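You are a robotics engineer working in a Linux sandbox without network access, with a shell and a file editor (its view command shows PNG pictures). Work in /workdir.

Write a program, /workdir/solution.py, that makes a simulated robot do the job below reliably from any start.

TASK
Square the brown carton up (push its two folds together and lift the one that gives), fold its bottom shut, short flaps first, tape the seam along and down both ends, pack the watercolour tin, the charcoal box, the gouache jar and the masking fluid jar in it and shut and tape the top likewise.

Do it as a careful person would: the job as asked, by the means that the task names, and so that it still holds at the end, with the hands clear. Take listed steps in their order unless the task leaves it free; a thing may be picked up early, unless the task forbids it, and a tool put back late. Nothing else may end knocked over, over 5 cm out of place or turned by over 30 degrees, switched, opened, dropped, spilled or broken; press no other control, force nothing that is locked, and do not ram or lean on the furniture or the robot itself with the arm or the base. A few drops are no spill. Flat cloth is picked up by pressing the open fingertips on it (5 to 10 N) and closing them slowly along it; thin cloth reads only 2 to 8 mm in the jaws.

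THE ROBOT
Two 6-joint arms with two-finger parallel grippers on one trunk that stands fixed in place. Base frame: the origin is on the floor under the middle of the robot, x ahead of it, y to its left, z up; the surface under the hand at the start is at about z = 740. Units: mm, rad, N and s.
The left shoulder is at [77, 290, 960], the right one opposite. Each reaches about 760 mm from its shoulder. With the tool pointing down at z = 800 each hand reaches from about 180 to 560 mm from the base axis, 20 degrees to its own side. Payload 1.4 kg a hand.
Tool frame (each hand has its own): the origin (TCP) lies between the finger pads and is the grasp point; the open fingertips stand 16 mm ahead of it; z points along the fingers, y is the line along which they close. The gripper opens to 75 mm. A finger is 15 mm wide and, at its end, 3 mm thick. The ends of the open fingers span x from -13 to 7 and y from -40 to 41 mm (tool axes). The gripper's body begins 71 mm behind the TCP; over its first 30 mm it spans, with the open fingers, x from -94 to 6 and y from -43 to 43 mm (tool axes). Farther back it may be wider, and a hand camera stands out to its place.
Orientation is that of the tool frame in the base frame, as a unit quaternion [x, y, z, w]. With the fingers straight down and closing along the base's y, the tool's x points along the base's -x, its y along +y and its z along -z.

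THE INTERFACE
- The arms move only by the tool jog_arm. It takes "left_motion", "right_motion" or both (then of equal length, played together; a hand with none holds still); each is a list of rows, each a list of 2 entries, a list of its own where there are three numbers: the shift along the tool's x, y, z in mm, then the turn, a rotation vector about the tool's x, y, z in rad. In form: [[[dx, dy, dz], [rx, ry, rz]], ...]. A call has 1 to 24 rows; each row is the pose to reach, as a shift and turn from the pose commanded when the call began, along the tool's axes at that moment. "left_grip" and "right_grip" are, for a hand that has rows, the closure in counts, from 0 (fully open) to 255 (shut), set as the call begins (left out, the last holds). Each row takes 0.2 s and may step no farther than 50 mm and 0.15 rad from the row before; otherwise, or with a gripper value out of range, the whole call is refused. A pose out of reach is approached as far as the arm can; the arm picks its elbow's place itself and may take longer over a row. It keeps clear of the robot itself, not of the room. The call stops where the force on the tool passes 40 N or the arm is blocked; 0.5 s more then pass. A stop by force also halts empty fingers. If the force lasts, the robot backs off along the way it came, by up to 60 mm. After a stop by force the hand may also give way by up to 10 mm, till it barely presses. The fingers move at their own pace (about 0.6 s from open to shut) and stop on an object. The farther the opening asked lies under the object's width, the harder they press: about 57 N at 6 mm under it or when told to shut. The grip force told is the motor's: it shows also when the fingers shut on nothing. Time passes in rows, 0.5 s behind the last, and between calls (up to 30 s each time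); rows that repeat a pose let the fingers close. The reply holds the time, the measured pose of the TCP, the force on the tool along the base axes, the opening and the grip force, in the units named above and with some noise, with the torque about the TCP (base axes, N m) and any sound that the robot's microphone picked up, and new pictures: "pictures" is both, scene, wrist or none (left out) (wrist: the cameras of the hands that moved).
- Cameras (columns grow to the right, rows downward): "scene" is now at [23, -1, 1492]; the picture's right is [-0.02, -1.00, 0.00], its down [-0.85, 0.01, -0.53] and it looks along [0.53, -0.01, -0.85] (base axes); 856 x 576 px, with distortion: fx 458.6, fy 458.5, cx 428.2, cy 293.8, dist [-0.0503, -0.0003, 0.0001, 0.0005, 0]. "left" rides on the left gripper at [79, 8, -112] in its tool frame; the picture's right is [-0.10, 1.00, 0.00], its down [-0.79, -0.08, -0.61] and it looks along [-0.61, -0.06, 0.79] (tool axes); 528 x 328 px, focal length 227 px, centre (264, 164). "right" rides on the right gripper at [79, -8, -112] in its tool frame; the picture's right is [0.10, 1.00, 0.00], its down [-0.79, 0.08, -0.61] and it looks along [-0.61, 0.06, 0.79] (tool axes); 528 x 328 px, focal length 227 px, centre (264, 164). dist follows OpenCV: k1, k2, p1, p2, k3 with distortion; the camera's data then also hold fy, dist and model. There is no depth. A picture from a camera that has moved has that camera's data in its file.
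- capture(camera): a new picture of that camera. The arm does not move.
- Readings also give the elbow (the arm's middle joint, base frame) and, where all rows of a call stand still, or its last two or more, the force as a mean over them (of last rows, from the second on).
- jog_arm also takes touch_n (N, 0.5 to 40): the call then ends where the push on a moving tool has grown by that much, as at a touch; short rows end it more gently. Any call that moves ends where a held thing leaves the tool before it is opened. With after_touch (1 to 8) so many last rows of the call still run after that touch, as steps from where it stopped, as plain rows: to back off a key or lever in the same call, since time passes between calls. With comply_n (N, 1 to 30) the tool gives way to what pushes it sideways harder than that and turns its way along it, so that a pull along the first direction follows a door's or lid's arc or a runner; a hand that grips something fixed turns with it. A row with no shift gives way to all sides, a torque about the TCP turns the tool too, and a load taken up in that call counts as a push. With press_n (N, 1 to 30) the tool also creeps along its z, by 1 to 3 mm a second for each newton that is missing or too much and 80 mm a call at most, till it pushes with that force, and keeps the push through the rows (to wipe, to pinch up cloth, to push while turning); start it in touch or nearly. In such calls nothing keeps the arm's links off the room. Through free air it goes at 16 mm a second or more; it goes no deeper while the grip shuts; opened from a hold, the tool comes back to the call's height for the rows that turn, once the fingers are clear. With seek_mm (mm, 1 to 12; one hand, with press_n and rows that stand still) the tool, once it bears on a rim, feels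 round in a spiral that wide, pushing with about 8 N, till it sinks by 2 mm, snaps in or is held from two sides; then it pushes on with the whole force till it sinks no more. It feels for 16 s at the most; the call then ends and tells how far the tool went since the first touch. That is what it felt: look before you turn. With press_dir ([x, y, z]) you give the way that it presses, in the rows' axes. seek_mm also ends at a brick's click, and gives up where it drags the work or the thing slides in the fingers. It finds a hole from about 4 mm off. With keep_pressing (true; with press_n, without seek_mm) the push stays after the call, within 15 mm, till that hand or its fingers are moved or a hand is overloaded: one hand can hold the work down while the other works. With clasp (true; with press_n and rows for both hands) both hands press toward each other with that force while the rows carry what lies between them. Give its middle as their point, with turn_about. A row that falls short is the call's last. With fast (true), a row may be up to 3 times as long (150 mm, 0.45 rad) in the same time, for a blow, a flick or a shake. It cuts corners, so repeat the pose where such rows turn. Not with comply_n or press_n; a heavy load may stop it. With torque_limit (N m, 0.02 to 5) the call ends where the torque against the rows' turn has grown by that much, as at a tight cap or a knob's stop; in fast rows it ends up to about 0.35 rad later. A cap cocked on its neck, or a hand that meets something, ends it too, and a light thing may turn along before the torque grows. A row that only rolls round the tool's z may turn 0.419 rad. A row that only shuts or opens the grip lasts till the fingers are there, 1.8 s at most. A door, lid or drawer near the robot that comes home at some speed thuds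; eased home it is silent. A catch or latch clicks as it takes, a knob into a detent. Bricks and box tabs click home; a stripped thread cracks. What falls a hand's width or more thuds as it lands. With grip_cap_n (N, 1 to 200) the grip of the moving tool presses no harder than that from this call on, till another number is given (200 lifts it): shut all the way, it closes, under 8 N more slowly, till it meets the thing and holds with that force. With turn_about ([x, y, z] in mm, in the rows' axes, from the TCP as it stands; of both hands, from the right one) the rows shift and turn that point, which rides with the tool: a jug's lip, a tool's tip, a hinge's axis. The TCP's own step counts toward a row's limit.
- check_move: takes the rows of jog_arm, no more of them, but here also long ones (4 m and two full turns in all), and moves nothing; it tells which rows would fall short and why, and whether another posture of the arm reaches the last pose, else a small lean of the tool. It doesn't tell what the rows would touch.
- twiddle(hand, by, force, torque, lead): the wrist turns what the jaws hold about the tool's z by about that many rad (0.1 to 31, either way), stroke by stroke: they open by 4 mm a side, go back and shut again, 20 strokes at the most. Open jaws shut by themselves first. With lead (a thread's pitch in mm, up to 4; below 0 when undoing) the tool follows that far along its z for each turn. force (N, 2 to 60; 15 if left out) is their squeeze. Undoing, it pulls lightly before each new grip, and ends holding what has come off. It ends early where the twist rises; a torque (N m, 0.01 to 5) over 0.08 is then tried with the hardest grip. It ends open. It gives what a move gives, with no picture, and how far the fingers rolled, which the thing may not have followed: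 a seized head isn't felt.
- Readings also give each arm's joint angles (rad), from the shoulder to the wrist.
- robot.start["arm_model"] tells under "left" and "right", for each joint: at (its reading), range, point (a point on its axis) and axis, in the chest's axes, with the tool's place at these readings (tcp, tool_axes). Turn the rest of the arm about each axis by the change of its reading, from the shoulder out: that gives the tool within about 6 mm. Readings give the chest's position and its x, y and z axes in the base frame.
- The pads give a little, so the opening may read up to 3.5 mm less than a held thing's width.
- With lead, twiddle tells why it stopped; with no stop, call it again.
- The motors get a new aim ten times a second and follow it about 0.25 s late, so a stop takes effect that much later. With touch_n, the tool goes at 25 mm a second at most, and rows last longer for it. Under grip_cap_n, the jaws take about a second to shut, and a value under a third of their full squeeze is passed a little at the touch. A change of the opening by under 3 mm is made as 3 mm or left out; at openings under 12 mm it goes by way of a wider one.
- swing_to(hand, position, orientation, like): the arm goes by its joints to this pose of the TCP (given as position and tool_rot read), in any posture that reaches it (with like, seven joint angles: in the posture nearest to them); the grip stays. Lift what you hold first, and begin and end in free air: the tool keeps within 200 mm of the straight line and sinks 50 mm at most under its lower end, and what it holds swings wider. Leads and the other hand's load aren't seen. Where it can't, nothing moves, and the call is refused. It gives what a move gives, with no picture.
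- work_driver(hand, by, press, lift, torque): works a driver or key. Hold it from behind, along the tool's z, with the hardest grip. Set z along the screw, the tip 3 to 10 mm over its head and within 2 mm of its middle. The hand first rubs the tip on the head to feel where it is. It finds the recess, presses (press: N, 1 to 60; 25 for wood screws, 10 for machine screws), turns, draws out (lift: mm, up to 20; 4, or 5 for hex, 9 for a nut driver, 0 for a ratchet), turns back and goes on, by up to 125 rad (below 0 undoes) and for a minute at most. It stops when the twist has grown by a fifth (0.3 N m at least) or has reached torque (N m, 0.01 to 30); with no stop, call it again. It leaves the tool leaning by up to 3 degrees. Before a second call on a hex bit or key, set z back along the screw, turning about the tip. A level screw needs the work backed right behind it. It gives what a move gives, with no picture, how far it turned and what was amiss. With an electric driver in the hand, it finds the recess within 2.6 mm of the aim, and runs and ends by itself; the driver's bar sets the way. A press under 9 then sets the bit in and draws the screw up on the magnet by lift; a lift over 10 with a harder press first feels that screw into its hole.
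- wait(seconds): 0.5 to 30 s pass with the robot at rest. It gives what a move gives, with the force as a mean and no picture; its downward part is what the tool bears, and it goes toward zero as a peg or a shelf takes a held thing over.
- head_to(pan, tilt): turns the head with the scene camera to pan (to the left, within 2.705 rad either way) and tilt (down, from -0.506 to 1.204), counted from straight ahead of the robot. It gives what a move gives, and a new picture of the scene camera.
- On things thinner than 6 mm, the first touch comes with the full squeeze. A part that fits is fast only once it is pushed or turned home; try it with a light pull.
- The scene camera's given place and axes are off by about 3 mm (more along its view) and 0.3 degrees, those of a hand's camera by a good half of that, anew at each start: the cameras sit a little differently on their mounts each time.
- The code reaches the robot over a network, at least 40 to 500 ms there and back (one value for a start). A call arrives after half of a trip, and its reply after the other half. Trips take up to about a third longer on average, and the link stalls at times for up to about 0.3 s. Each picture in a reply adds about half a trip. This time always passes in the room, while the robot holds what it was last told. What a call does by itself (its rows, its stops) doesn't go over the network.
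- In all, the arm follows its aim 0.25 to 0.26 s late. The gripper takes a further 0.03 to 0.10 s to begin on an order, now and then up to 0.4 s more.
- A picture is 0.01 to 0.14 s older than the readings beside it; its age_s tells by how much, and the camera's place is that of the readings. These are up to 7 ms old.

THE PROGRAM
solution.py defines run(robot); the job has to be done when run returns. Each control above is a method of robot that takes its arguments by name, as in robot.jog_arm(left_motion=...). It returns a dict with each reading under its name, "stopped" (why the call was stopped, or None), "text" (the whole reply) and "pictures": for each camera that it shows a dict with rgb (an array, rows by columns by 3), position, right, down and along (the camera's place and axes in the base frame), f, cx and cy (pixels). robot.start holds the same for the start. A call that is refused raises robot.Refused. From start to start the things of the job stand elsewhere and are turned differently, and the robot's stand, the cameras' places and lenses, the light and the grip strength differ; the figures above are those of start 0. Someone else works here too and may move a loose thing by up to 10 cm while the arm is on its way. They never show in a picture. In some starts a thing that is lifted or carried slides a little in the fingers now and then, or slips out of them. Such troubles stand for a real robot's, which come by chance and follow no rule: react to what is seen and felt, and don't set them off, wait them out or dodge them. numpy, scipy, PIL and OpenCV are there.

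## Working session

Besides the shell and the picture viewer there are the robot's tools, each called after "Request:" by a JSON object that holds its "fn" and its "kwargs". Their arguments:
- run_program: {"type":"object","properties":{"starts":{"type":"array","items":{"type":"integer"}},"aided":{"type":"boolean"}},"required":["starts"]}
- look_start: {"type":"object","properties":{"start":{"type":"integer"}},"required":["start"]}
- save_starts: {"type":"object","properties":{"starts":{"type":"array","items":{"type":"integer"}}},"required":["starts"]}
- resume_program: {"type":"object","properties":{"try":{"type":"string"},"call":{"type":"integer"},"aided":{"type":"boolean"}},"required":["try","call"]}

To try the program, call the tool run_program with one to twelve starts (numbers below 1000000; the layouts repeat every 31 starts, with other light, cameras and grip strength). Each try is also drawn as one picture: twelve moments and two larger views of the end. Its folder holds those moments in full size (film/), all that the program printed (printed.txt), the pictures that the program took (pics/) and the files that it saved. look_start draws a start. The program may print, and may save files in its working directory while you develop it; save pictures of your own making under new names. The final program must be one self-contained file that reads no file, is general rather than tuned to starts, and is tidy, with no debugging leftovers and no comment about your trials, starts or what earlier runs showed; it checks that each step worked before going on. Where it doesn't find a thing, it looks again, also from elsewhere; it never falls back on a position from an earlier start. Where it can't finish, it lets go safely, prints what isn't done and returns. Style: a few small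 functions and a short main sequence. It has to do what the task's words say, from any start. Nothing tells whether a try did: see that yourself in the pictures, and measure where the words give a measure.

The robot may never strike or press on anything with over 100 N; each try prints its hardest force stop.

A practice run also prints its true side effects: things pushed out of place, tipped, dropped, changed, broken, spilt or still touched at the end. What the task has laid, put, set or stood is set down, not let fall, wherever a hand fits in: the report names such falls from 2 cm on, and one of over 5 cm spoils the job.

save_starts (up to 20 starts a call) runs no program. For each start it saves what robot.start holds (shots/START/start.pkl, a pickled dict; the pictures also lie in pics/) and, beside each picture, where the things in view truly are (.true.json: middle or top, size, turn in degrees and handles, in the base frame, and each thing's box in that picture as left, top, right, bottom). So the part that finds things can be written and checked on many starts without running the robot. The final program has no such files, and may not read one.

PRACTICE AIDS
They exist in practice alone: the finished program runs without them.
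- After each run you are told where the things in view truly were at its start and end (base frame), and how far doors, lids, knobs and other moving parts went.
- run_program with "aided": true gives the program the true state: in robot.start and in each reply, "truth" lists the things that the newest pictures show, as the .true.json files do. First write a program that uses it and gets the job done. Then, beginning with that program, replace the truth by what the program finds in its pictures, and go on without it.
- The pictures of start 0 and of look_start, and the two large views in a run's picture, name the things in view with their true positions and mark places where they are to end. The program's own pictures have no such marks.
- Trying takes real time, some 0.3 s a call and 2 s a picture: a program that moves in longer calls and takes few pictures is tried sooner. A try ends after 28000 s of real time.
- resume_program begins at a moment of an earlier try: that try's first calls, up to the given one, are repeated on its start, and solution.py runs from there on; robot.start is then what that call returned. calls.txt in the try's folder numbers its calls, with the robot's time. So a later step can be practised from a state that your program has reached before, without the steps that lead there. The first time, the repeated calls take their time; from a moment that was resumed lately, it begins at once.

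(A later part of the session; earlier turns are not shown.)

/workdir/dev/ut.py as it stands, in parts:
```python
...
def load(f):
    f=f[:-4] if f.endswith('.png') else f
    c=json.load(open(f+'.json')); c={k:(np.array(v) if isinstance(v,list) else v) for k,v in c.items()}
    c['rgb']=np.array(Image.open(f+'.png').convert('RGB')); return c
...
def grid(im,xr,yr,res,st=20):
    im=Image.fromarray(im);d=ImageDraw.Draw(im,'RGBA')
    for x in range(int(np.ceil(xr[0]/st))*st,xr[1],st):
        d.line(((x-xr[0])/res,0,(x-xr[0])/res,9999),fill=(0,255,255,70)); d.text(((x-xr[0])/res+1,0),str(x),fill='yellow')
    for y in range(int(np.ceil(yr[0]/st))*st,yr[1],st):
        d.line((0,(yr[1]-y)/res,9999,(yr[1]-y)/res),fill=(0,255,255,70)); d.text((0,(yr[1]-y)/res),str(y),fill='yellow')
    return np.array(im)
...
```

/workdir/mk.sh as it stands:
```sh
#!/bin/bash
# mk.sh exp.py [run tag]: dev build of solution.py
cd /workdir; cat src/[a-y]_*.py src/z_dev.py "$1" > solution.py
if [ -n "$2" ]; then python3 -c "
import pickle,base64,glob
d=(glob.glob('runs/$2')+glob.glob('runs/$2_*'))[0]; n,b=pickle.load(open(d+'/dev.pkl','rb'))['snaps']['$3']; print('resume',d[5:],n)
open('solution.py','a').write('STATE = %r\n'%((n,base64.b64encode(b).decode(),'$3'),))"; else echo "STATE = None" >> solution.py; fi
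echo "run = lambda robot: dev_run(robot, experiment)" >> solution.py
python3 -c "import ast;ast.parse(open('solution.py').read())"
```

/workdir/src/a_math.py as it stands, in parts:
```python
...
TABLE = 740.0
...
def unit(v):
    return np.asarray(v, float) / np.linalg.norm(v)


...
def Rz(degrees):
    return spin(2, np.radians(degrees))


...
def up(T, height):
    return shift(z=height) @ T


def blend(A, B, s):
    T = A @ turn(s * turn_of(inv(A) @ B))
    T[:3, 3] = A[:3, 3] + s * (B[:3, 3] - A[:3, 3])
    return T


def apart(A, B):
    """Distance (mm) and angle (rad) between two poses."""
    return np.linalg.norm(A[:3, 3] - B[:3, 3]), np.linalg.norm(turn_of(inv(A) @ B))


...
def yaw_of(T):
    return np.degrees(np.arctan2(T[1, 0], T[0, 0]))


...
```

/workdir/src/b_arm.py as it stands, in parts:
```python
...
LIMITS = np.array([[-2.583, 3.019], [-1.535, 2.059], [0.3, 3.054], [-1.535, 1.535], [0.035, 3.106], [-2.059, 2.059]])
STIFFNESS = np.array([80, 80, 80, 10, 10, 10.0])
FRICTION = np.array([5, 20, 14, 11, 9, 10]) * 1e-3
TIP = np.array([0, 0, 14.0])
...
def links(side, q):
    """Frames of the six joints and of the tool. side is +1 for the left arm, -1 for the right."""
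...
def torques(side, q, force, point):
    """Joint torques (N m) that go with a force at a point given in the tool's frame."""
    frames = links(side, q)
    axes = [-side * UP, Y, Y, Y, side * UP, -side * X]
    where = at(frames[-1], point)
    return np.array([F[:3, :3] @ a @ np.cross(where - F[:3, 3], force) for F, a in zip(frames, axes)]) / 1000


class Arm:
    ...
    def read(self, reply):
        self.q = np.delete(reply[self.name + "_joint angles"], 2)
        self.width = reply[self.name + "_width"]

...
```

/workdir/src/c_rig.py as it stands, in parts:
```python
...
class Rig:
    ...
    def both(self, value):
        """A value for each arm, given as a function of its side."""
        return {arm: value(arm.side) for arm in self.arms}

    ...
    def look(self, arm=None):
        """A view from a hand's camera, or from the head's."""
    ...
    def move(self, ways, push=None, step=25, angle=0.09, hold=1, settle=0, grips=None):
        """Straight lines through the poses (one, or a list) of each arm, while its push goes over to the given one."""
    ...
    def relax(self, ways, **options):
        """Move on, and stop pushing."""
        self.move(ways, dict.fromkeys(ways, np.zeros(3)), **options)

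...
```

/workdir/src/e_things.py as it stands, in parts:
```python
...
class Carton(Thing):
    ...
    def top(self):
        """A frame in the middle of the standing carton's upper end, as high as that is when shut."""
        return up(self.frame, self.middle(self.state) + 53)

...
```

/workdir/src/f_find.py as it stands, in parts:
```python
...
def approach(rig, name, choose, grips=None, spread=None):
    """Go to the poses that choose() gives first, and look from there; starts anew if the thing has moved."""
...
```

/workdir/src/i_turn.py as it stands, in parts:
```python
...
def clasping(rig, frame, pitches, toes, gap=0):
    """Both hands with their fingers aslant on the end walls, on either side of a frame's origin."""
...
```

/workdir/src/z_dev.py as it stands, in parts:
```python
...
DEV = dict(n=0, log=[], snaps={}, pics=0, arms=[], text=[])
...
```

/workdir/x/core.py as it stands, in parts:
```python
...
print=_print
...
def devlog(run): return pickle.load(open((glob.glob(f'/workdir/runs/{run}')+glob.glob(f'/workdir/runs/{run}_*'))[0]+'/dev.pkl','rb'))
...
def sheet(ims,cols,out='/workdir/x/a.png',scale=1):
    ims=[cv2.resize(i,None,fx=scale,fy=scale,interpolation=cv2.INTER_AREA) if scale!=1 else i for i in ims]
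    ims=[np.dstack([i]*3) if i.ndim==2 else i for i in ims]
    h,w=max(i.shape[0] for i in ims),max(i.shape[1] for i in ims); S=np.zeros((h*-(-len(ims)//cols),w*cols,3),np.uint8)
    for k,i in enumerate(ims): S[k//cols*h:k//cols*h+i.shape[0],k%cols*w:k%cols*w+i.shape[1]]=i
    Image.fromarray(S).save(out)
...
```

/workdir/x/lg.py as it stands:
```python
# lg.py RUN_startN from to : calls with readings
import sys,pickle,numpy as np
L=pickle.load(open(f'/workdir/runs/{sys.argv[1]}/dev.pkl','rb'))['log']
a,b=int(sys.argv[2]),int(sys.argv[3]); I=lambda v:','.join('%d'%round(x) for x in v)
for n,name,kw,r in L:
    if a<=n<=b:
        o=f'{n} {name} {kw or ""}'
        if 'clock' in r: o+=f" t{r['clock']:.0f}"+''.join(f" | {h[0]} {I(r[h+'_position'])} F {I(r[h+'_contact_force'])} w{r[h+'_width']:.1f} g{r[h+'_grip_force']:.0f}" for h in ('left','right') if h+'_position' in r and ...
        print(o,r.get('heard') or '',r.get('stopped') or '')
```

```bash
cd /workdir; cat > x/t6.py <<'E'
exec(open('/workdir/x/core.py').read())
np.set_printoptions(precision=2,suppress=True)
for run in sys.argv[1:]:
  D=devlog(run); A=dict(D['arms'])
  for n,name,kw,r in D['log']:
    if name=='jog_arm' and r.get('stopped') and 'blocked' in r['stopped']:
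        for m in (n-1,n):
            rr=D['log'][m-D['log'][0][0]][3]
            for a in A.get(m,[]):
                if a[0]=='left':
                    q=np.delete(rr['left_joint angles'],2); tq=torques(1,a[1],a[4],TIP)/STIFFNESS
                    print(run[4:],m,'S' if m==n else ' ','q',q,'want-q',a[1]-q,'ff',tq,'F',np.round(rr['left_contact_force']))
E
python3 x/t6.py 074_start11 | cut -c1-200; python3 x/lg.py 074_start11 181 190 l | cut -c1-160
```

```text
start11 184   q [ 0.7   0.18  2.32 -0.42  1.57  0.61] want-q [ 0.   -0.01  0.01 -0.    0.03  0.02] ff [ 0.03 -0.   -0.03 -0.1  -0.07  0.03] F [ 1.  6. -1.]
start11 185 S q [ 0.84  0.14  2.33 -0.29  1.83  0.86] want-q [-0.   -0.    0.   -0.01  0.01  0.  ] ff [ 0.02 -0.01 -0.03 -0.13 -0.06  0.03] F [-0.  0. -1.]
start11 204   q [ 0.86  0.12  2.36 -0.31  1.88  0.91] want-q [ 0.    0.01 -0.01  0.03 -0.    0.01] ff [ 0.01 -0.01 -0.03 -0.13 -0.05  0.03] F [-5.  9.  0.]
start11 205 S q [ 0.93  0.12  2.32 -0.19  1.97  1.06] want-q [ 0.01  0.   -0.02  0.03  0.02  0.02] ff [ 0.01 -0.01 -0.03 -0.14 -0.04  0.03] F [-1.  1.  0.]
start11 309   q [1.17 0.32 1.94 0.49 2.27 1.9 ] want-q [ 0.    0.01 -0.01  0.01 -0.02  0.01] ff [-0.02 -0.01 -0.03 -0.14  0.06  0.03] F [-9.  6.  1.]
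start11 310 S q [1.09 0.19 2.14 0.24 2.18 1.54] want-q [ 0.   -0.   -0.   -0.03  0.01 -0.  ] ff [-0.01 -0.01 -0.03 -0.15  0.02  0.03] F [-1.  0.  1.]
start11 330   q [1.09 0.17 2.19 0.16 2.2  1.52] want-q [ 0.01  0.01 -0.01  0.02 -0.01  0.02] ff [-0.01 -0.01 -0.03 -0.15  0.02  0.03] F [-7.  7.  1.]
start11 331 S q [1.01 0.1  2.29 0.02 2.1  1.26] want-q [-0.    0.   -0.   -0.05 -0.01 -0.01] ff [ 0.   -0.01 -0.03 -0.15 -0.02  0.03] F [0. 1. 1.]
start11 351   q [ 1.01  0.06  2.37 -0.09  2.08  1.23] want-q [ 0.    0.   -0.01  0.03  0.01  0.02] ff [ 0.   -0.01 -0.03 -0.15 -0.02  0.03] F [-7.  9.  0.]
start11 352 S q [ 0.92  0.04  2.41 -0.16  1.98  1.04] want-q [ 0.01  0.   -0.   -0.04 -0.01 -0.01] ff [ 0.01 -0.01 -0.03 -0.14 -0.04  0.03] F [-1.  0.  1.]
start11 611   q [0.6  0.68 1.63 0.73 1.55 1.34] want-q [-0.    0.   -0.03  0.01 -0.    0.02] ff [0. 0. 0. 0. 0. 0.] F [ 2. -2. -2.]
start11 612 S q [0.59 0.69 1.55 0.74 1.55 1.36] want-q [ 0.   -0.01  0.05 -0.   -0.   -0.  ] ff [0. 0. 0. 0. 0. 0.] F [ 2. -1. -1.]
start11 753   q [ 0.78  0.38  2.33 -0.5   1.71  0.86] want-q [-0.   -0.02  0.03 -0.01 -0.06  0.03] ff [ 0.02 -0.01 -0.03 -0.13 -0.05  0.03] F [-0.  6. -1.]
start11 754 S q [ 0.85  0.36  2.3  -0.31  1.83  1.17] want-q [ 0.   -0.03  0.03 -0.02 -0.08  0.02] ff [ 0.01 -0.01 -0.04 -0.15 -0.02  0.03] F [-0.  0.  0.]
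start11 774   q [ 0.8   0.34  2.37 -0.45  1.7   1.01] want-q [ 0.    0.01 -0.    0.01 -0.   -0.  ] ff [ 0.01 -0.01 -0.04 -0.14 -0.04  0.03] F [-4. 10.  1.]
start11 775 S q [ 0.84  0.32  2.36 -0.35  1.74  1.16] want-q [-0.    0.01 -0.02  0.01 -0.    0.01] ff [ 0.01 -0.01 -0.04 -0.15 -0.02  0.03] F [-2.  2.  0.]
start11 791   q [ 0.84  0.33  2.35 -0.36  1.76  1.17] want-q [ 0.    0.01  0.   -0.   -0.01 -0.  ] ff [ 0.01 -0.01 -0.04 -0.15 -0.02  0.03] F [-7. 12.  4.]
start11 792 S q [ 0.87  0.33  2.34 -0.3   1.79  1.29] want-q [ 0.01 -0.01 -0.01  0.02 -0.02  0.01] ff [ 0.   -0.01 -0.04 -0.16 -0.01  0.03] F [-2.  1.  0.]
start11 808   q [ 0.85  0.33  2.35 -0.34  1.76  1.23] want-q [ 0.01 -0.   -0.    0.01  0.    0.01] ff [ 0.   -0.01 -0.04 -0.15 -0.01  0.03] F [-6. 10.  1.]
start11 809 S q [ 0.87  0.33  2.34 -0.28  1.8   1.34] want-q [ 0.01 -0.01 -0.01  0.03 -0.02  0.01] ff [ 0.   -0.01 -0.04 -0.16 -0.    0.03] F [0. 1. 1.]
181 jog_arm  t284 | l 417,12,910 F 0,0,-1 w12.1 g0  
182 jog_arm  t285 | l 418,1,906 F -2,3,1 w11.9 g0  
183 jog_arm  t286 | l 418,-2,906 F -3,10,1 w11.6 g0  
184 jog_arm  t288 | l 391,-11,910 F 1,6,-1 w11.4 g0  
185 jog_arm  t289 | l 363,-21,907 F 0,0,-1 w11.9 g0  stopped in row 3 (left hand): the arm was blocked (hand on something outside); the commanded pose is now th
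186 jog_arm {'left_grip': 181} t291 | l 362,-19,905 F -1,1,0 w21.8 g0  
187 jog_arm {'right_grip': 181} t292 | l 362,-18,904 F -1,1,0 w21.8 g0  
188 jog_arm  t294 | l 363,-19,956 F 1,1,-1 w21.9 g0  
189 jog_arm  t296 | l 363,-20,957 F 1,1,-2 w21.9 g0  
190 jog_arm  t302 | l 327,530,992 F -1,-2,-2 w21.9 g0  
```

```bash
cd /workdir; python3 x/lg.py 074_start11 606 616 l | cut -c1-150; python3 x/lg.py 074_start11 455 475 lr | cut -c1-190; sed -n '185p;612p' runs/074_start11/calls.txt | cut -c1-300
```

```text
606 jog_arm  t982 | l 572,171,803 F 0,0,1 w75.0 g0  
607 jog_arm  t983 | l 575,168,803 F -5,0,0 w75.0 g0  
608 jog_arm  t985 | l 567,170,762 F 5,0,3 w75.0 g0  
609 jog_arm {'left_grip': 255} t987 | l 568,168,762 F 1,1,1 w38.8 g54  
610 jog_arm  t988 | l 588,164,826 F -5,1,-1 w38.8 g54  
611 jog_arm  t990 | l 380,23,804 F 2,-2,-2 w38.8 g54  
612 jog_arm  t992 | l 403,11,819 F 2,-1,-1 w38.8 g54  stopped in row 2 (left hand): the arm was blocked; the commanded pose is now the measured one
613 jog_arm  t994 | l 398,15,934 F 0,0,-2 w38.8 g54  
614 jog_arm  t996 | l 398,15,934 F 1,1,-2 w38.8 g53  
615 jog_arm  t997 | l 398,15,934 F 0,0,-2 w38.8 g54  
616 jog_arm  t999 | l 568,179,805 F -6,1,-1 w38.8 g54  
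455 capture {'camera': 'scene'}  
456 capture {'camera': 'scene'}  
457 jog_arm  t728 | l 220,584,1004 F 2,2,1 w75.0 g0 | r 221,-577,996 F 1,0,-1 w75.0 g0  
458 capture {'camera': 'scene'}  
459 jog_arm  t734 | l 642,155,844 F -3,0,-2 w75.0 g0 | r 221,-578,996 F 1,-1,-1 w75.0 g0  
460 jog_arm  t735 | l 714,91,833 F -6,2,2 w75.0 g0 | r 221,-578,996 F 0,-1,0 w75.0 g0  
461 jog_arm  t736 | l 707,97,808 F -5,2,1 w75.0 g0 | r 221,-578,996 F 0,-1,-1 w75.0 g0  
462 jog_arm  t738 | l 734,93,820 F -17,6,7 w74.6 g0 | r 221,-578,997 F 0,0,-1 w75.0 g0  
463 jog_arm {'left_grip': 255} t739 | l 715,103,778 F 1,-1,0 w50.0 g52 | r 221,-578,996 F 0,1,-1 w75.0 g0  stopped in row 1 (left hand): the force on the tool passed its limit at 40 N (the r
464 jog_arm {'left_grip': 51} t741 | l 724,100,794 F 5,-3,0 w59.8 g0 | r 221,-578,996 F 0,-1,0 w75.0 g0  
465 jog_arm  t744 | l 696,95,924 F 1,-1,-1 w60.0 g0 | r 221,-578,996 F 0,-1,0 w75.0 g0  
466 jog_arm  t745 | l 696,95,923 F 2,-1,-1 w60.0 g0 | r 221,-577,1025 F 0,2,-1 w75.0 g0  
467 jog_arm  t750 | l 221,587,994 F 1,2,1 w60.0 g0 | r 220,-581,1005 F 1,-2,1 w75.0 g0  
468 capture {'camera': 'scene'}  
469 jog_arm {'left_grip': 0, 'right_grip': 0} t758 | l 716,107,863 F -4,2,0 w75.0 g0 | r 220,-581,1004 F 2,-1,1 w75.0 g0  
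470 jog_arm {'left_grip': 0, 'right_grip': 0} t758 | l 716,107,863 F -4,1,0 w75.0 g0 | r 220,-581,1004 F 1,-2,1 w75.0 g0  
471 capture {'camera': 'left'}  
472 capture {'camera': 'scene'}  
473 jog_arm  t760 | l 741,119,838 F -5,2,2 w75.0 g0 | r 220,-581,1004 F 1,-1,0 w75.0 g0  
474 jog_arm  t761 | l 732,112,813 F -2,1,1 w75.0 g0 | r 220,-581,1004 F 1,-1,1 w75.0 g0  
475 jog_arm  t763 | l 741,112,795 F -6,2,2 w75.0 g0 | r 220,-581,1004 F 0,-2,1 w75.0 g0  
185 289.4 s jog_arm
612 991.7 s jog_arm
```

```bash
cd /workdir; cat > x/t7.py <<'E'
exec(open('/workdir/x/core.py').read())
np.set_printoptions(precision=2,suppress=True)
rows=[]
for d in sorted(glob.glob('/workdir/runs/07[0-4]_*'))+sorted(glob.glob('/workdir/runs/06[7-9]_*')):
  try: D=pickle.load(open(d+'/dev.pkl','rb'))
  except Exception as e: continue
  A=dict(D.get('arms',[])); L={l[0]:l for l in D['log']}
  for n,name,kw,r in D['log']:
    if name=='jog_arm' and n in A:
        for a in A[n]:
            side=1 if a[0]=='left' else -1
            q=np.delete(r[a[0]+'_joint angles'],2)
            st=r.get('stopped') or ''
            if 'blocked' in st and a[0] in st:
                lag=a[3]+FRICTION*a[2]+torques(side,a[1],a[4],TIP)/STIFFNESS
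                pa=[b for b in A.get(n-1,[]) if b[0]==a[0]]
                e=apart(links(side,a[1]+lag)[-1],links(side,a[1])[-1])
                print(d[14:],n,a[0][0],st[11:17],'hint' if 'outside' in st else '    ','lag',lag,'%.0f mm %.2f'%e,'push %.0f'%np.linalg.norm(a[4]),'q',q)
E
python3 x/t7.py | cut -c1-170
```

```text
071_start0 386 l row 4       lag [-0.01 -0.02  0.01  0.01 -0.01 -0.01] 8 mm 0.01 push 0 q [0.3  1.01 1.08 0.79 0.66 0.47]
071_start5 533 r row 3       lag [0.03 0.03 0.09 0.26 0.01 0.07] 108 mm 0.42 push 12 q [ 0.22  0.18  2.17  0.01  0.84 -1.39]
074_start11 185 l row 3  hint lag [ 0.02 -0.03 -0.05 -0.12 -0.05  0.04] 68 mm 0.21 push 8 q [ 0.84  0.14  2.33 -0.29  1.83  0.86]
074_start11 205 l row 2  hint lag [ 0.01 -0.02 -0.04 -0.13 -0.02  0.04] 63 mm 0.22 push 8 q [ 0.93  0.12  2.32 -0.19  1.97  1.06]
074_start11 310 l row 3  hint lag [-0.01 -0.03 -0.02 -0.16  0.01  0.02] 57 mm 0.22 push 8 q [1.09 0.19 2.14 0.24 2.18 1.54]
074_start11 331 l row 3  hint lag [-0.01 -0.03 -0.02 -0.16 -0.04  0.01] 59 mm 0.22 push 8 q [1.01 0.1  2.29 0.02 2.1  1.26]
074_start11 352 l row 2  hint lag [ 0.01 -0.03 -0.02 -0.15 -0.05  0.02] 59 mm 0.22 push 8 q [ 0.92  0.04  2.41 -0.16  1.98  1.04]
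074_start11 612 l row 2       lag [-0.01  0.02 -0.05  0.02 -0.03  0.03] 10 mm 0.04 push 0 q [0.59 0.69 1.55 0.74 1.55 1.36]
074_start11 754 l row 3  hint lag [ 0.01 -0.03 -0.06 -0.15 -0.01  0.04] 78 mm 0.24 push 8 q [ 0.85  0.36  2.3  -0.31  1.83  1.17]
074_start11 775 l row 2  hint lag [ 0.01 -0.04 -0.06 -0.14 -0.01  0.04] 79 mm 0.24 push 8 q [ 0.84  0.32  2.36 -0.35  1.74  1.16]
074_start11 792 l row 2  hint lag [ 0.01 -0.04 -0.05 -0.14  0.    0.04] 78 mm 0.24 push 8 q [ 0.87  0.33  2.34 -0.3   1.79  1.29]
074_start11 809 l row 2  hint lag [-0.   -0.03 -0.05 -0.15  0.    0.04] 80 mm 0.25 push 8 q [ 0.87  0.33  2.34 -0.28  1.8   1.34]
067_start12 74 l row 7  hint lag [ 0.14 -0.03 -0.09 -0.42 -0.38  0.14] 188 mm 0.65 push 30 q [0.62 1.02 1.22 0.75 1.34 0.75]
067_start5 85 l row 7  hint lag [ 0.14 -0.03 -0.09 -0.46 -0.36  0.14] 196 mm 0.67 push 30 q [0.67 1.1  1.06 0.8  1.39 0.74]
067_start8 100 l row 7  hint lag [ 0.14 -0.03 -0.09 -0.45 -0.34  0.13] 188 mm 0.65 push 30 q [0.66 1.06 1.15 0.73 1.31 0.65]
069_start1 139 r row 3       lag [ 0.04  0.03  0.09  0.31 -0.03  0.07] 118 mm 0.49 push 15 q [ 0.27  0.12  1.99  0.22  0.83 -1.25]
069_start5 165 r row 3  hint lag [ 0.04  0.03  0.1   0.35 -0.04  0.08] 128 mm 0.54 push 16 q [ 0.17  0.06  2.    0.27  0.87 -1.41]
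069_start8 180 r row 3       lag [ 0.03  0.02  0.08  0.25 -0.02  0.06] 93 mm 0.38 push 12 q [ 0.16  0.1   1.97  0.29  0.83 -1.18]
```

```bash
cd /workdir; cat > x/t8.py <<'E'
exec(open('/workdir/x/core.py').read())
np.set_printoptions(precision=3,suppress=True)
for run,ns in (('074_start11',(610,611,612,613)),('071_start0',(385,386,387)),('074_start11',(184,185))):
  D=devlog(run); L={l[0]:l for l in D['log']}; A=dict(D['arms'])
  for n in ns:
    r=L[n][3]
    print(n,r['clock'],np.array(r['left_joint angles']),r['left_position'],r['left_moment'],r['left_contact_force'],{k:v for k,v in r.items() if k not in ('truth','clock') and not k.startswith(('left_','right_','chest','head '))})
    for a in A.get(n,[]):
        if a[0]=='left': print('      want',a[1],'bias',a[3],'sense',a[2].round(1))
E
python3 x/t8.py | cut -c1-330; ls runs/074_start11; grep -n -i "block" runs/074_start11/printed.txt | head
```

```text
610 988.1 [0.18  1.218 0.    0.536 1.18  1.546 0.944] [587.7, 163.7, 825.8] [-0.05, -0.19, 0.02] [-5.4, 1.2, -1.2] {'stopped': None, "left joints allow a turn about the tool's z of": [0.175, -1.047], 'stops so far': '6, the hardest at 40 N'}
      want [0.179 1.266 0.505 1.251 1.546 0.938] bias [-0.     0.026 -0.015  0.008 -0.018  0.015] sense [ 1.  -0.4 -1.   1.  -1.   1. ]
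611 990.2 [0.602 0.682 0.    1.632 0.73  1.546 1.342] [380.2, 23.3, 804.0] [0.0, 0.05, 0.01] [2.4, -1.5, -1.8] {'stopped': None, "left joints allow a turn about the tool's z of": [3.491, -0.698], 'stops so far': '6, the hardest at 40 N'}
      want [0.6   0.686 1.601 0.736 1.546 1.359] bias [-0.     0.001 -0.     0.    -0.018  0.001] sense [ 1. -1.  1. -1. -1.  1.]
612 991.7 [0.595 0.695 0.    1.552 0.738 1.546 1.36 ] [403.2, 11.3, 819.1] [0.01, 0.01, 0.0] [2.0, -1.0, -1.0] {'stopped': 'stopped in row 2 (left hand): the arm was blocked; the commanded pose is now the measured one', "left joints allow a turn about the tool's z of": [3.491, -0.524], 'stops so far': '7, the hardest at 40 N', '
      want [0.6   0.686 1.601 0.736 1.546 1.359] bias [-0.002  0.004 -0.031  0.007 -0.018  0.018] sense [-1.  1. -1.  1. -1.  1.]
613 994.3 [0.593 0.583 0.    1.26  1.166 1.546 1.358] [398.1, 15.0, 933.6] [-0.02, -0.04, 0.0] [-0.2, 0.2, -1.6] {'stopped': None, "left joints allow a turn about the tool's z of": [3.491, -0.524], 'stops so far': '7, the hardest at 40 N'}
      want [0.595 0.582 1.24  1.163 1.546 1.36 ] bias [0. 0. 0. 0. 0. 0.] sense [-0. -1. -1.  1.  0. -0.]
385 573.5 [0.368 1.009 0.    0.988 0.71  0.525 0.574] [484.7, -30.8, 914.2] [-0.02, 0.0, 0.11] [1.1, 6.0, 20.8] {'stopped': None, "left joints allow a turn about the tool's z of": [2.618, -1.571], "right joints allow a turn about the tool's z of": [2.094, -2.094]}
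      want [0.353 1.132 1.052 0.835 0.866 0.485] bias [-0. -0.  0. -0. -0.  0.] sense [-1.  1.  1. -1. -1. -1.]
386 575.4 [0.297 1.011 0.    1.084 0.794 0.663 0.466] [485.0, 20.5, 864.1] [0.16, -0.06, -0.03] [1.2, 0.1, 0.9] {'stopped': 'stopped in row 4 (left hand): the arm was blocked; the commanded pose is now the measured one', "left joints allow a turn about the tool's z of": [2.618, -1.571], "right joints allow a turn about the tool'
      want [0.306 1.107 1.099 0.854 0.859 0.423] bias [-0. -0.  0. -0. -0.  0.] sense [-1. -1.  1.  1. -1. -1.]
calls.txt
dev.pkl
film
film.png
log.txt
pics
printed.txt
solution.py
1:ERR Trouble('a move ended early: stopped in row 2 (left hand): the arm was blocked (hand on something outside); the commanded pose is now the measured one') ['experiment:1881', 'job:1853', 'attempt:16 cpu 66Traceback (most recent call last):
  File "/workdir/x/t8.py", line 7, in <module>
    print(n,r['clock'],np.array(r['left_joint angles']),r['left_position'],r['left_moment'],r['left_contact_force'],{k:v for k,v in r.items() if k not in ('truth','clock') and not k.startswith(('left_','right_','chest','head '))})
            ~^^^^^^^^^
KeyError: 'clock'
```

```bash
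cd /workdir; cat > x/b1.py <<'E'
def experiment(rig):
    carton, goal = rig.carton, rig.work @ Rz(55)
    def stage(share, lift):
        frame = blend(carton.frame, goal, share)
        turned = np.clip(yaw_of(frame) / 55, 0, 1)
        pitches = 45 + 15 * turned, 40 - 12 * turned
        return up(frame, carton.top[2, 3] - TABLE - 37 + lift), pitches, (50 + 8 * turned,) * 2
    f, p, t = stage(0, 0)
    approach(rig, "carton", lambda: [clasping(rig, up(f, 60), p, np.add(t, 10), 40)], 12)
    sq = lambda s, force: rig.both(lambda side: -side * force * stage(s, 0)[0][:3, 1])
    rig.move(clasping(rig, *stage(0, 0), 14), settle=1)
    rig.move(clasping(rig, *stage(0, 0)), step=5, hold=0)
    rig.move(clasping(rig, *stage(0, 0)), sq(0, 8), hold=2)
    for force, step, angle, hold in ((8, 12, .09, 0), (8, 12, .09, 2), (8, 5, .04, 0), (5, 12, .09, 0), (8, 25, .14, 0), (11, 12, .09, 0)):
        out = f'F{force} step{step} hold{hold}:'
        for s in (.2, .4, .6, .4, .2, 0):
            t0 = next(l[3]['clock'] for l in DEV['log'][::-1] if 'clock' in l[3])
            try:
                rig.move(clasping(rig, *stage(s, 3)), sq(s, force), step=step, angle=angle, hold=hold)
                out += ' ok%.1f' % (DEV['last']['clock'] - t0)
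            except Trouble as e:
                out += ' [%s %.1f]' % (str(e)[31:43], DEV['last']['clock'] - t0)
                if 'shown' not in DEV: DEV['shown'] = 1; print(DEV['last']['text'][:900]); rig.look(); rig.look(rig.right)
                rig.move(clasping(rig, *stage(s, 3)), sq(s, force), hold=2)
        print(out)
    rig.relax(clasping(rig, *stage(0, 0), 25), step=12)
E
./mk.sh x/b1.py 074_start11 4
```

```text
resume 074_start11 174
```

Request:
{"fn": "resume_program", "kwargs": {"try": "074_start11", "call": 174, "aided": true}}

```text
start 11: the program ran to its end; ended at 345 s after 49 calls; force stops 0; side effects: kit carton right is still touched; kit carton left is still touched; picture: runs/075_start11/film.png
truly, at the start (base frame, mm): brown carton middle [475.0, -89.0, 742.0], turned -92.0 degrees; watercolour tin middle [730.0, 126.0, 751.0], turned 151.0 degrees; brown carton inside top [430.0, -87.0, 813.0], turned -92.0 degrees; charcoal box middle [436.0, 66.0, 753.0], turned -84.0 degrees; gouache jar middle [687.0, -66.0, 761.0], turned 105.0 degrees; masking fluid jar middle [565.0, 178.0, 761.0], turned -84.0 degrees; brown carton back bottom flap middle [384.0, -226.0, 751.0], turned to 0.0 degrees (shut 90.0, open 0.0); brown carton back wall middle [470.0, -229.0, 751.0], turned to 178.0 degrees (shut 90.0, open 0.0); brown carton front bottom flap middle [389.0, -86.0, 742.0], turned to 0.0 degrees (shut 90.0, open 0.0); brown carton left bottom flap middle [393.0, -56.0, 748.0], turned to 0.0 degrees (shut 90.0, open 0.0); brown carton left wall middle [476.0, -59.0, 748.0], turned to 2.0 degrees (shut 90.0, open 0.0); brown carton back top flap middle [556.0, -231.0, 751.0], turned to 0.0 degrees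 (shut 90.0, open 0.0); brown carton front top flap middle [561.0, -92.0, 742.0], turned to 0.0 degrees (shut 90.0, open 0.0); brown carton left top flap middle [558.0, -61.0, 748.0], turned to 0.0 degrees (shut 90.0, open 0.0); red tape gun middle [553.0, -535.0, 769.0], turned 26.0 degrees
truly, at the end (base frame, mm): brown carton middle [368.0, -143.0, 861.0], turned -62.0 degrees; watercolour tin middle [730.0, 126.0, 751.0], turned 151.0 degrees; gouache jar middle [665.0, 202.0, 761.0], turned 105.0 degrees; masking fluid jar middle [565.0, 178.0, 761.0], turned -84.0 degrees; brown carton left wall middle [386.0, -23.0, 861.0], turned to 87.2 degrees (shut 90.0, open 0.0); brown carton right wall middle [480.0, -204.0, 861.0], turned to 87.2 degrees (shut 90.0, open 0.0); brown carton right bottom flap middle [465.0, -171.0, 909.0], turned to 88.6 degrees (shut 90.0, open 0.0); brown carton left bottom flap middle [401.0, -55.0, 908.0], turned to 91.1 degrees (shut 90.0, open 0.0); brown carton left top flap middle [386.0, -23.0, 779.0], turned to 1.1 degrees (shut 90.0, open 0.0); brown carton right top flap middle [480.0, -204.0, 779.0], turned to 0.1 degrees (shut 90.0, open 0.0); brown carton back bottom flap middle [475.0, -95.0, 936.0], turned to 47.5 degrees (shut 90.0, open 0.0); brown carton front bottom flap middle [391.0, -131.0, 936.0], turned to 47.5 degrees (shut 90.0, open 0.0); brown carton back wall middle [498.0, -83.0, 861.0], turned to 92.8 degrees (shut 90.0, open 0.0); carton leaflet middle [880.0, -252.0, 873.0], turned -84.0 degrees
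truly, parts that move: brown carton back bottom flap turns from 90 (shut) to 0 (open) degrees: 0 at the start, -5.2 to 90.4 on the way, 47.5 at the end; brown carton back wall turns from 90 (shut) to 0 (open) degrees: 178 at the start, 45 to 178 on the way, 92.8 at the end; brown carton front bottom flap turns from 90 (shut) to 0 (open) degrees: 0 at the start, -4 to 90.3 on the way, 47.5 at the end; brown carton left bottom flap turns from 90 (shut) to 0 (open) degrees: 0 at the start, 0 to 164.7 on the way, 91.1 at the end; brown carton left wall turns from 90 (shut) to 0 (open) degrees: 2 at the start, 2 to 135 on the way, 87.2 at the end; brown carton back top flap turns from 90 (shut) to 0 (open) degrees: 0 at the start, -1.9 to 5.3 on the way, 1.2 at the end; brown carton front top flap turns from 90 (shut) to 0 (open) degrees: 0 at the start, -3.2 to 10.1 on the way, -0.1 at the end; brown carton left top flap turns from 90 (shut) to 0 (open) degrees: 0 at the start, 0 to 1.8 on the way, 1.1 at the end
ERR Trouble('a move ended early: stopped in row 5 (left hand): the arm was blocked (hand on something outside); the commanded pose is now the measured one') ['experiment:1880', 'move:410', 'send:397'] cpu 2
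```

```bash
cd /workdir; cut -c1-420 runs/075_start11/log.txt; ls runs/075_start11/pics; python3 x/lg.py 075_start11 180 224 l | cut -c1-100
```

```text
clock: 288.5
left_position: [363.9, -22.4, 908.6]
left_tool_rot: [-0.067, 0.873, -0.28, 0.393]
left_contact_force: [-0.4, 1.6, 0.4]
left_moment: [-0.04, -0.01, 0.05]
left_width: 11.9
left_grip_force: 0.1
left_joint angles: [0.834, 0.14, 0.0, 2.334, -0.319, 1.815, 0.853]
left_elbow: [97.8, 258.1, 1221.1]
right_position: [484.3, -221.3, 882.3]
right_tool_rot: [-0.343, 0.789, 0.327, 0.39]
right_contact_force: [0.7, -0.3, -0.2]
right_moment: [0.02, 0.0, 0.0]
right_width: 11.9
right_grip_force: 0.1
right_joint angles: [-0.103, 0.431, 0.0, 1.96, 0.178, 0.611, -0.618]
right_elbow: [189.1, -312.9, 1200.2]
left joints allow a turn about the tool's z of: [2.967, -1.222]
right joints allow a turn about the tool's z of: [2.793, -1.396]
chest position: [-0.1, 0.0, 959.9]
chest axes: [[1.0, 0.0, 0.0], [0.0, 1.0, 0.0], [0.0, 0.0, 1.0]]
head pan, tilt: [-0.08, 0.998]
stops so far: 1
stopped in row 3 (le
F8 step12 hold0: ok1.3 [row 3 (left  1.7] ok1.2 ok1.3 ok1.2 ok1.3
F8 step12 hold2: ok1.6 [row 5 (left  2.2] ok1.8 ok1.6 ok1.6 ok1.7
F8 step5 hold0: ok1.9 [row 6 (left  2.3] ok2.0 ok1.9 ok1.8 ok1.9
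F5 step12 hold0: ok1.3 ok1.2 ok1.2 ok1.3 ok1.2 ok1.3
F8 step25 hold0: ok1.0 [row 2 (left  1.8] ok1.1 ok1.0 ok1.0 ok1.1
ERR Trouble('a move ended early: stopped in row 5 (left hand): the arm was blocked (hand on something outside); the commanded pose is now the measured one') ['experiment:1880', 'move:410', 'send:397']
207_scene.json
207_scene.png
209_left.json
209_left.png
210_right.json
210_right.png
211_scene.json
211_scene.png
218_scene.json
218_scene.png
219_right.json
219_right.png
258_scene.json
258_scene.png
259_scene.json
259_scene.png
180 jog_arm  t283 | l 418,10,909 F 0,0,-1 w12.1 g0  
181 jog_arm  t284 | l 420,0,908 F -3,4,1 w11.9 g0  
182 jog_arm  t286 | l 421,-3,909 F -4,10,1 w11.4 g0  
183 jog_arm  t287 | l 393,-12,911 F -1,7,-1 w11.6 g0  
184 jog_arm  t288 | l 364,-22,909 F 0,2,0 w11.9 g0  stopped in row 3 (left hand): the arm was blocke
185 capture {'camera': 'scene'}  
186 capture {'camera': 'right'}  
187 jog_arm  t290 | l 365,-23,910 F -4,8,0 w11.6 g0  
188 jog_arm  t292 | l 343,-38,908 F -6,9,1 w11.6 g0  
189 jog_arm  t293 | l 364,-17,910 F -3,8,2 w11.4 g0  
190 jog_arm  t294 | l 391,-8,909 F -4,11,2 w11.4 g0  
191 jog_arm  t295 | l 421,-1,909 F -4,9,2 w11.4 g0  
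192 jog_arm  t297 | l 394,-11,911 F 0,6,-1 w11.4 g0  
193 jog_arm  t299 | l 367,-22,909 F -1,2,1 w11.9 g0  stopped in row 5 (left hand): the arm was block
194 jog_arm  t301 | l 367,-24,911 F -1,6,-1 w11.6 g0  
195 jog_arm  t302 | l 343,-36,907 F -6,8,1 w11.6 g0  
196 jog_arm  t304 | l 364,-16,910 F -4,7,2 w11.4 g0  
197 jog_arm  t306 | l 395,-6,910 F -5,11,4 w11.4 g0  
198 jog_arm  t307 | l 424,0,910 F -4,10,2 w11.4 g0  
199 jog_arm  t309 | l 396,-9,911 F 1,7,0 w11.4 g0  
200 jog_arm  t312 | l 367,-21,908 F -1,2,2 w11.9 g0  stopped in row 6 (left hand): the arm was block
201 jog_arm  t313 | l 367,-22,911 F -1,6,0 w11.4 g0  
202 jog_arm  t315 | l 344,-34,907 F -6,10,0 w11.6 g0  
203 jog_arm  t317 | l 363,-17,909 F -4,7,1 w11.4 g0  
204 jog_arm  t319 | l 390,-8,909 F -6,10,2 w11.4 g0  
205 jog_arm  t321 | l 419,-1,908 F -3,10,2 w11.4 g0  
206 jog_arm  t322 | l 393,-10,910 F 1,4,-1 w11.6 g0  
207 jog_arm  t323 | l 368,-22,910 F -1,5,-1 w11.6 g0  
208 jog_arm  t324 | l 344,-34,907 F -4,6,2 w11.7 g0  
209 jog_arm  t326 | l 366,-13,909 F -2,5,2 w11.6 g0  
210 jog_arm  t327 | l 394,-5,907 F -5,7,1 w11.6 g0  
211 jog_arm  t328 | l 421,0,907 F -2,7,1 w11.6 g0  
212 jog_arm  t329 | l 392,-12,910 F -1,6,0 w11.4 g0  
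213 jog_arm  t331 | l 365,-22,907 F 0,1,1 w11.9 g0  stopped in row 2 (left hand): the arm was blocke
214 jog_arm  t332 | l 367,-22,909 F -2,6,1 w11.6 g0  
215 jog_arm  t333 | l 343,-38,906 F -6,8,1 w11.6 g0  
216 jog_arm  t334 | l 365,-16,908 F -3,7,0 w11.4 g0  
217 jog_arm  t335 | l 392,-6,908 F -5,11,3 w11.4 g0  
218 jog_arm  t336 | l 423,2,908 F -2,10,1 w11.4 g0  
219 jog_arm  t338 | l 392,-11,911 F -1,9,0 w11.2 g0  
220 jog_arm  t340 | l 365,-22,907 F -1,1,1 w11.9 g0  stopped in row 3 (left hand): the arm was block
221 jog_arm  t342 | l 365,-21,907 F -1,2,1 w11.9 g0  stopped in row 5 (left hand): the arm was block
222 capture {'camera': 'scene'}  
```

```bash
cd /workdir; cat > x/t9.py <<'E'
exec(open('/workdir/x/core.py').read())
np.set_printoptions(precision=2,suppress=True)
rows=[]
for d in sorted(glob.glob('/workdir/runs/07[0-5]_*'))+sorted(glob.glob('/workdir/runs/06[7-9]_*')):
  try: D=pickle.load(open(d+'/dev.pkl','rb'))
  except Exception as e: continue
  A=dict(D.get('arms',[]))
  for n,name,kw,r in D['log']:
    if name=='jog_arm' and n in A:
        for a in A[n]:
            side=1 if a[0]=='left' else -1
            q=np.delete(r[a[0]+'_joint angles'],2)
            st=r.get('stopped') or ''
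            b='blocked' in st and a[0] in st
            if st and not b: continue
            c=np.clip(a[1]+a[3]+FRICTION*a[2]+torques(side,a[1],a[4],TIP)/STIFFNESS,LIMITS[:,0],LIMITS[:,1])
            C,M=links(side,c)[-1],links(side,q)[-1]
            e=C[:3,3]-M[:3,3]; F=np.array(r[a[0]+'_contact_force'])
            rows.append((b,d[14:],n,a[0][0],np.linalg.norm(e),apart(C,M)[1],np.linalg.norm(F),np.linalg.norm(a[4]),-F@unit(e),c-q,e))
pickle.dump(rows,open('/tmp/rows.pkl','wb'))
for r in rows:
    if r[0]: print(r[1:4],'%.0f %.2f push %.0f'%(r[4],r[5],r[7]),r[9],r[10].round())
import matplotlib; matplotlib.use('Agg'); import matplotlib.pyplot as P
P.figure(figsize=(8,5)); N=[r for r in rows if not r[0] and r[4]>30]; B=[r for r in rows if r[0]]
P.scatter([r[4] for r in N],[r[6] for r in N],s=6,c=['b' if r[3]=='l' else 'g' for r in N]); P.scatter([r[4] for r in B],[r[7] for r in B],s=16,c='r'); P.grid(); P.savefig('x/a.png')
E
rm -f x/a.png; python3 x/t9.py 2>&1 | cut -c1-150
```

```text
('071_start0', 386, 'l') 74 0.23 push 0 [ 0.    0.08  0.03  0.07  0.19 -0.05] [-21.  26. -67.]
('071_start5', 533, 'r') 150 0.59 push 12 [ 0.04  0.03  0.12  0.37 -0.05  0.1 ] [-125.   -7.  -83.]
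('074_start11', 185, 'l') 68 0.22 push 8 [ 0.02 -0.03 -0.05 -0.12 -0.04  0.04] [ 10. -34.  57.]
('074_start11', 205, 'l') 66 0.21 push 8 [ 0.02 -0.02 -0.06 -0.1  -0.01  0.06] [ 13. -35.  54.]
('074_start11', 310, 'l') 65 0.26 push 8 [-0.01 -0.03 -0.02 -0.2   0.01  0.02] [ 27. -33.  50.]
('074_start11', 331, 'l') 70 0.27 push 8 [-0.01 -0.03 -0.02 -0.22 -0.05  0.  ] [ 19. -39.  55.]
('074_start11', 352, 'l') 70 0.26 push 8 [ 0.01 -0.03 -0.02 -0.2  -0.06  0.  ] [ 10. -41.  55.]
('074_start11', 612, 'l') 9 0.05 push 0 [-0.    0.01  0.    0.02 -0.03  0.03] [-7.  0. -6.]
('074_start11', 754, 'l') 83 0.28 push 8 [ 0.02 -0.06 -0.02 -0.16 -0.09  0.05] [  9. -47.  68.]
('074_start11', 775, 'l') 82 0.24 push 8 [ 0.01 -0.04 -0.07 -0.13 -0.01  0.05] [ 26. -41.  65.]
('074_start11', 792, 'l') 80 0.24 push 8 [ 0.01 -0.05 -0.06 -0.12 -0.02  0.05] [ 21. -41.  65.]
('074_start11', 809, 'l') 84 0.25 push 8 [ 0.01 -0.05 -0.07 -0.12 -0.02  0.05] [ 26. -42.  68.]
('075_start11', 184, 'l') 65 0.20 push 8 [ 0.02 -0.03 -0.05 -0.11 -0.03  0.04] [ 10. -33.  55.]
('075_start11', 193, 'l') 61 0.19 push 8 [ 0.02 -0.03 -0.04 -0.1  -0.03  0.04] [  6. -32.  52.]
('075_start11', 200, 'l') 61 0.20 push 8 [ 0.02 -0.03 -0.04 -0.1  -0.04  0.05] [  5. -33.  51.]
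('075_start11', 213, 'l') 62 0.20 push 8 [ 0.02 -0.03 -0.03 -0.12 -0.04  0.04] [  7. -32.  52.]
('075_start11', 220, 'l') 81 0.27 push 11 [ 0.03 -0.03 -0.05 -0.16 -0.05  0.06] [  8. -43.  68.]
('075_start11', 221, 'l') 69 0.24 push 11 [ 0.03 -0.03 -0.02 -0.17 -0.06  0.05] [  3. -39.  56.]
('067_start12', 74, 'l') 183 0.64 push 30 [ 0.13 -0.02 -0.09 -0.42 -0.38  0.14] [ -10. -156.   96.]
('067_start5', 85, 'l') 192 0.66 push 30 [ 0.14 -0.03 -0.09 -0.45 -0.36  0.14] [ -16. -162.  102.]
('067_start8', 100, 'l') 185 0.64 push 30 [ 0.13 -0.02 -0.09 -0.44 -0.35  0.14] [ -15. -154.  101.]
('069_start1', 139, 'r') 169 0.69 push 15 [ 0.05  0.04  0.13  0.44 -0.08  0.1 ] [-141.   -9.  -93.]
('069_start5', 165, 'r') 179 0.76 push 16 [ 0.05  0.03  0.12  0.51 -0.13  0.11] [-155.    9.  -90.]
('069_start8', 180, 'r') 136 0.57 push 12 [ 0.05  0.02  0.09  0.39 -0.08  0.08] [-117.    9.  -69.]
Traceback (most recent call last):
  File "/workdir/x/t9.py", line 23, in <module>
    import matplotlib; matplotlib.use('Agg'); import matplotlib.pyplot as P
    ^^^^^^^^^^^^^^^^^
ModuleNotFoundError: No module named 'matplotlib'
```

```bash
cd /workdir; cat > x/t10.py <<'E'
import pickle,numpy as np
np.set_printoptions(precision=2,suppress=True)
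R=pickle.load(open('/tmp/rows.pkl','rb')); N=[r for r in R if not r[0] and r[4]>55]
print(len(N))
def show(key,n,name):
    print(name)
    for r in sorted(N,key=key)[::-1][:n]: print('  ',r[1:4],'%.0f %.2f F %.0f push %.0f'%(r[4],r[5],r[6],r[7]),r[9],r[10].round())
show(lambda r:r[10][2],8,'z'); show(lambda r:r[4]/r[6],8,'ratio'); show(lambda r:r[4],4,'mm')
print([ (r[1:3],round(r[4]),round(r[10][2]),round(r[6])) for r in R if r[1]=='075_start11' and r[3]=='l' and not r[0] and r[4]>50])
E
python3 x/t10.py | sed 's/075_start11//g' | cut -c1-900
```

```text
813
z
   ('074_start19', 340, 'l') 158 1.19 F 1 push 0 [-0.   -0.24 -0.18  0.31 -0.25  1.2 ] [-35. -40. 149.]
   ('074_start27', 24, 'r') 303 0.58 F 2 push 0 [-0.6   0.04 -0.65  0.91  0.34 -0.75] [-198. -200.  112.]
   ('071_start5', 19, 'l') 112 1.45 F 2 push 0 [-0.12 -0.03 -0.18  0.35 -0.35  1.27] [-33.  -8. 107.]
   ('067_start5', 19, 'l') 111 1.44 F 1 push 0 [-0.12 -0.03 -0.18  0.35 -0.34  1.26] [-32.  -7. 106.]
   ('069_start5', 19, 'l') 110 1.44 F 1 push 0 [-0.12 -0.03 -0.17  0.34 -0.34  1.26] [-32.  -7. 105.]
   ('074_start12', 185, 'l') 294 1.73 F 2 push 0 [-0.82 -0.27 -0.08  0.32  0.03  0.92] [-224.  159.  104.]
   ('071_start5', 239, 'r') 211 1.40 F 5 push 0 [ 0.29  0.03 -0.23 -0.12 -0.49 -0.85] [ 43. 180. 102.]
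   ('074_start12', 174, 'l') 195 1.01 F 1 push 0 [-0.64 -0.36  0.04 -0.01 -0.18  0.3 ] [-130.  109.   97.]
ratio
   ('074_start22', 358, 'l') 287 1.84 F 0 push 0 [-0.91 -0.04 -0.28  0.48 -0.08  0.97] [-217.  176.   64.]
   ('074_start0', 665, 'l') 238 0.66 F 0 push 0 [ 0.48  0.04  0.1  -0.3  -0.08 -0.15] [-146. -188.  -11.]
   ('074_start27', 300, 'l') 271 1.28 F 1 push 0 [ 0.59  0.11  0.13 -0.17 -0.34 -0.62] [  -3. -263.  -66.]
   ('074_start12', 155, 'l') 297 0.85 F 1 push 0 [ 0.58  0.1   0.09 -0.29 -0.22 -0.15] [-137. -262.  -35.]
   ('074_start27', 121, 'r') 218 0.90 F 1 push 0 [-0.49  0.12  0.07  0.12  0.31  0.22] [-165. -125.  -68.]
   ('074_start0', 484, 'r') 264 0.65 F 1 push 0 [-0.63  0.1   0.08  0.04  0.28 -0.19] [-174. -188.  -63.]
   ('071_start5', 153, 'r') 207 0.97 F 1 push 0 [ 0.39  0.05  0.01 -0.16 -0.29 -0.5 ] [ 27. 205.  16.]
   ('074_start3', 156, 'r') 168 0.76 F 0 push 0 [-0.36  0.13  0.04  0.08  0.29  0.23] [-129.  -90.  -59.]
mm
   ('074_start11', 491, 'r') 808 2.11 F 2 push 0 [-2.22 -0.41  0.85  0.32  0.14 -0.33] [ -29. -794. -150.]
   ('069_start12', 30, 'r') 399 1.40 F 3 push 0 [ 0.85  0.49 -0.43  0.02  0.02 -0.55] [  -3.  383. -110.]
   ('074_start22', 372, 'l') 390 1.61 F 2 push 0 [ 0.7   0.28 -0.12 -0.24 -0.35 -0.84] [  75. -376.  -75.]
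   ('074_start0', 484, 'l') 372 1.65 F 4 push 0 [ 0.73  0.53 -0.47  0.05  0.14 -0.91] [  99. -340. -114.]
[(('', 214), 50, 43, 6), (('', 216), 51, 39, 8), (('', 219), 59, 44, 9)]
```

```bash
cd /workdir; cat > x/t10.py <<'E'
import pickle,numpy as np
np.set_printoptions(precision=2,suppress=True)
R=pickle.load(open('/tmp/rows.pkl','rb')); N=[r for r in R if not r[0] and r[4]>58 and r[7]>0.5 and r[1][:3] in ('074','075','071')]
print(len(N))
def show(N,key,n,name):
    print(name)
    for r in sorted(N,key=key)[::-1][:n]: print('  ',r[1:4],'%.0f %.2f F %.0f push %.0f'%(r[4],r[5],r[6],r[7]),r[9],r[10].round())
show(N,lambda r:r[10][2],8,'z'); show(N,lambda r:r[4]/r[6],10,'ratio'); show(N,lambda r:r[4],3,'mm')
E
python3 x/t10.py | cut -c1-900
```

```text
223
z
   ('074_start11', 753, 'l') 76 0.26 F 6 push 8 [ 0.02 -0.05 -0.02 -0.14 -0.11  0.06] [  2. -44.  62.]
   ('071_start5', 87, 'r') 121 0.50 F 27 push 28 [ 0.12  0.02  0.05  0.28 -0.35  0.1 ] [-14. 104.  60.]
   ('074_start8', 134, 'r') 113 0.47 F 26 push 28 [ 0.11  0.02  0.05  0.26 -0.33  0.09] [-9. 97. 57.]
   ('074_start11', 89, 'r') 107 0.43 F 26 push 28 [ 0.11  0.    0.04  0.18 -0.36  0.08] [-15.  90.  57.]
   ('071_start5', 194, 'l') 69 0.21 F 8 push 8 [ 0.03 -0.03 -0.05 -0.11 -0.04  0.04] [  9. -40.  56.]
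   ('074_start3', 94, 'r') 113 0.46 F 26 push 28 [ 0.12  0.02  0.04  0.25 -0.33  0.09] [-7. 99. 55.]
   ('071_start0', 222, 'l') 70 0.22 F 8 push 8 [ 0.01 -0.03 -0.06 -0.1  -0.02  0.05] [ 19. -38.  55.]
   ('071_start0', 113, 'r') 108 0.44 F 25 push 28 [ 0.11  0.01  0.04  0.19 -0.36  0.09] [-18.  91.  55.]
ratio
   ('074_start0', 327, 'l') 67 0.26 F 5 push 8 [-0.01 -0.03 -0.02 -0.22 -0.   -0.  ] [ 30. -38.  45.]
   ('071_start0', 326, 'l') 68 0.26 F 5 push 8 [ 0.01 -0.03 -0.02 -0.19 -0.09  0.  ] [ 14. -44.  50.]
   ('074_start0', 328, 'l') 68 0.25 F 5 push 8 [ 0.   -0.02 -0.02 -0.2  -0.04  0.01] [ 23. -41.  48.]
   ('071_start12', 268, 'l') 67 0.25 F 5 push 8 [ 0.01 -0.03 -0.01 -0.19 -0.05  0.02] [ 15. -41.  50.]
   ('074_start11', 752, 'l') 63 0.23 F 5 push 8 [ 0.03 -0.04 -0.   -0.15 -0.1   0.08] [ -5. -37.  51.]
   ('074_start0', 698, 'l') 60 0.19 F 5 push 8 [ 0.02 -0.06 -0.01 -0.1  -0.05  0.05] [  6. -34.  49.]
   ('074_start11', 753, 'l') 76 0.26 F 6 push 8 [ 0.02 -0.05 -0.02 -0.14 -0.11  0.06] [  2. -44.  62.]
   ('074_start8', 339, 'l') 66 0.24 F 5 push 8 [-0.   -0.03 -0.02 -0.2  -0.05 -0.01] [ 19. -37.  50.]
   ('074_start22', 100, 'l') 83 0.19 F 7 push 6 [-0.    0.08  0.02  0.09  0.   -0.01] [-21.  34. -72.]
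   ('071_start12', 267, 'l') 66 0.26 F 6 push 8 [-0.01 -0.04 -0.01 -0.21 -0.02 -0.01] [ 24. -38.  48.]
mm
   ('071_start0', 385, 'r') 127 0.36 F 33 push 10 [ 0.09  0.16  0.09 -0.    0.26 -0.03] [ -54.   12. -114.]
   ('071_start5', 87, 'r') 121 0.50 F 27 push 28 [ 0.12  0.02  0.05  0.28 -0.35  0.1 ] [-14. 104.  60.]
   ('071_start0', 385, 'l') 120 0.29 F 22 push 10 [ 0.03  0.13  0.07  0.04  0.22 -0.06] [ -27.   15. -115.]
```

```bash
cd /workdir; rm -f x/a.png; python3 - <<'E'
exec(open('/workdir/x/core.py').read())
a=np.array(Image.open('runs/075_start11/pics/218_scene.png').convert('RGB'))[150:420,230:620]
b=np.array(Image.open('runs/075_start11/pics/219_right.png').convert('RGB'))
sheet([cv2.resize(a,None,fx=1.8,fy=1.8,interpolation=cv2.INTER_CUBIC),b],2)
E
```

```text
(no output)
```

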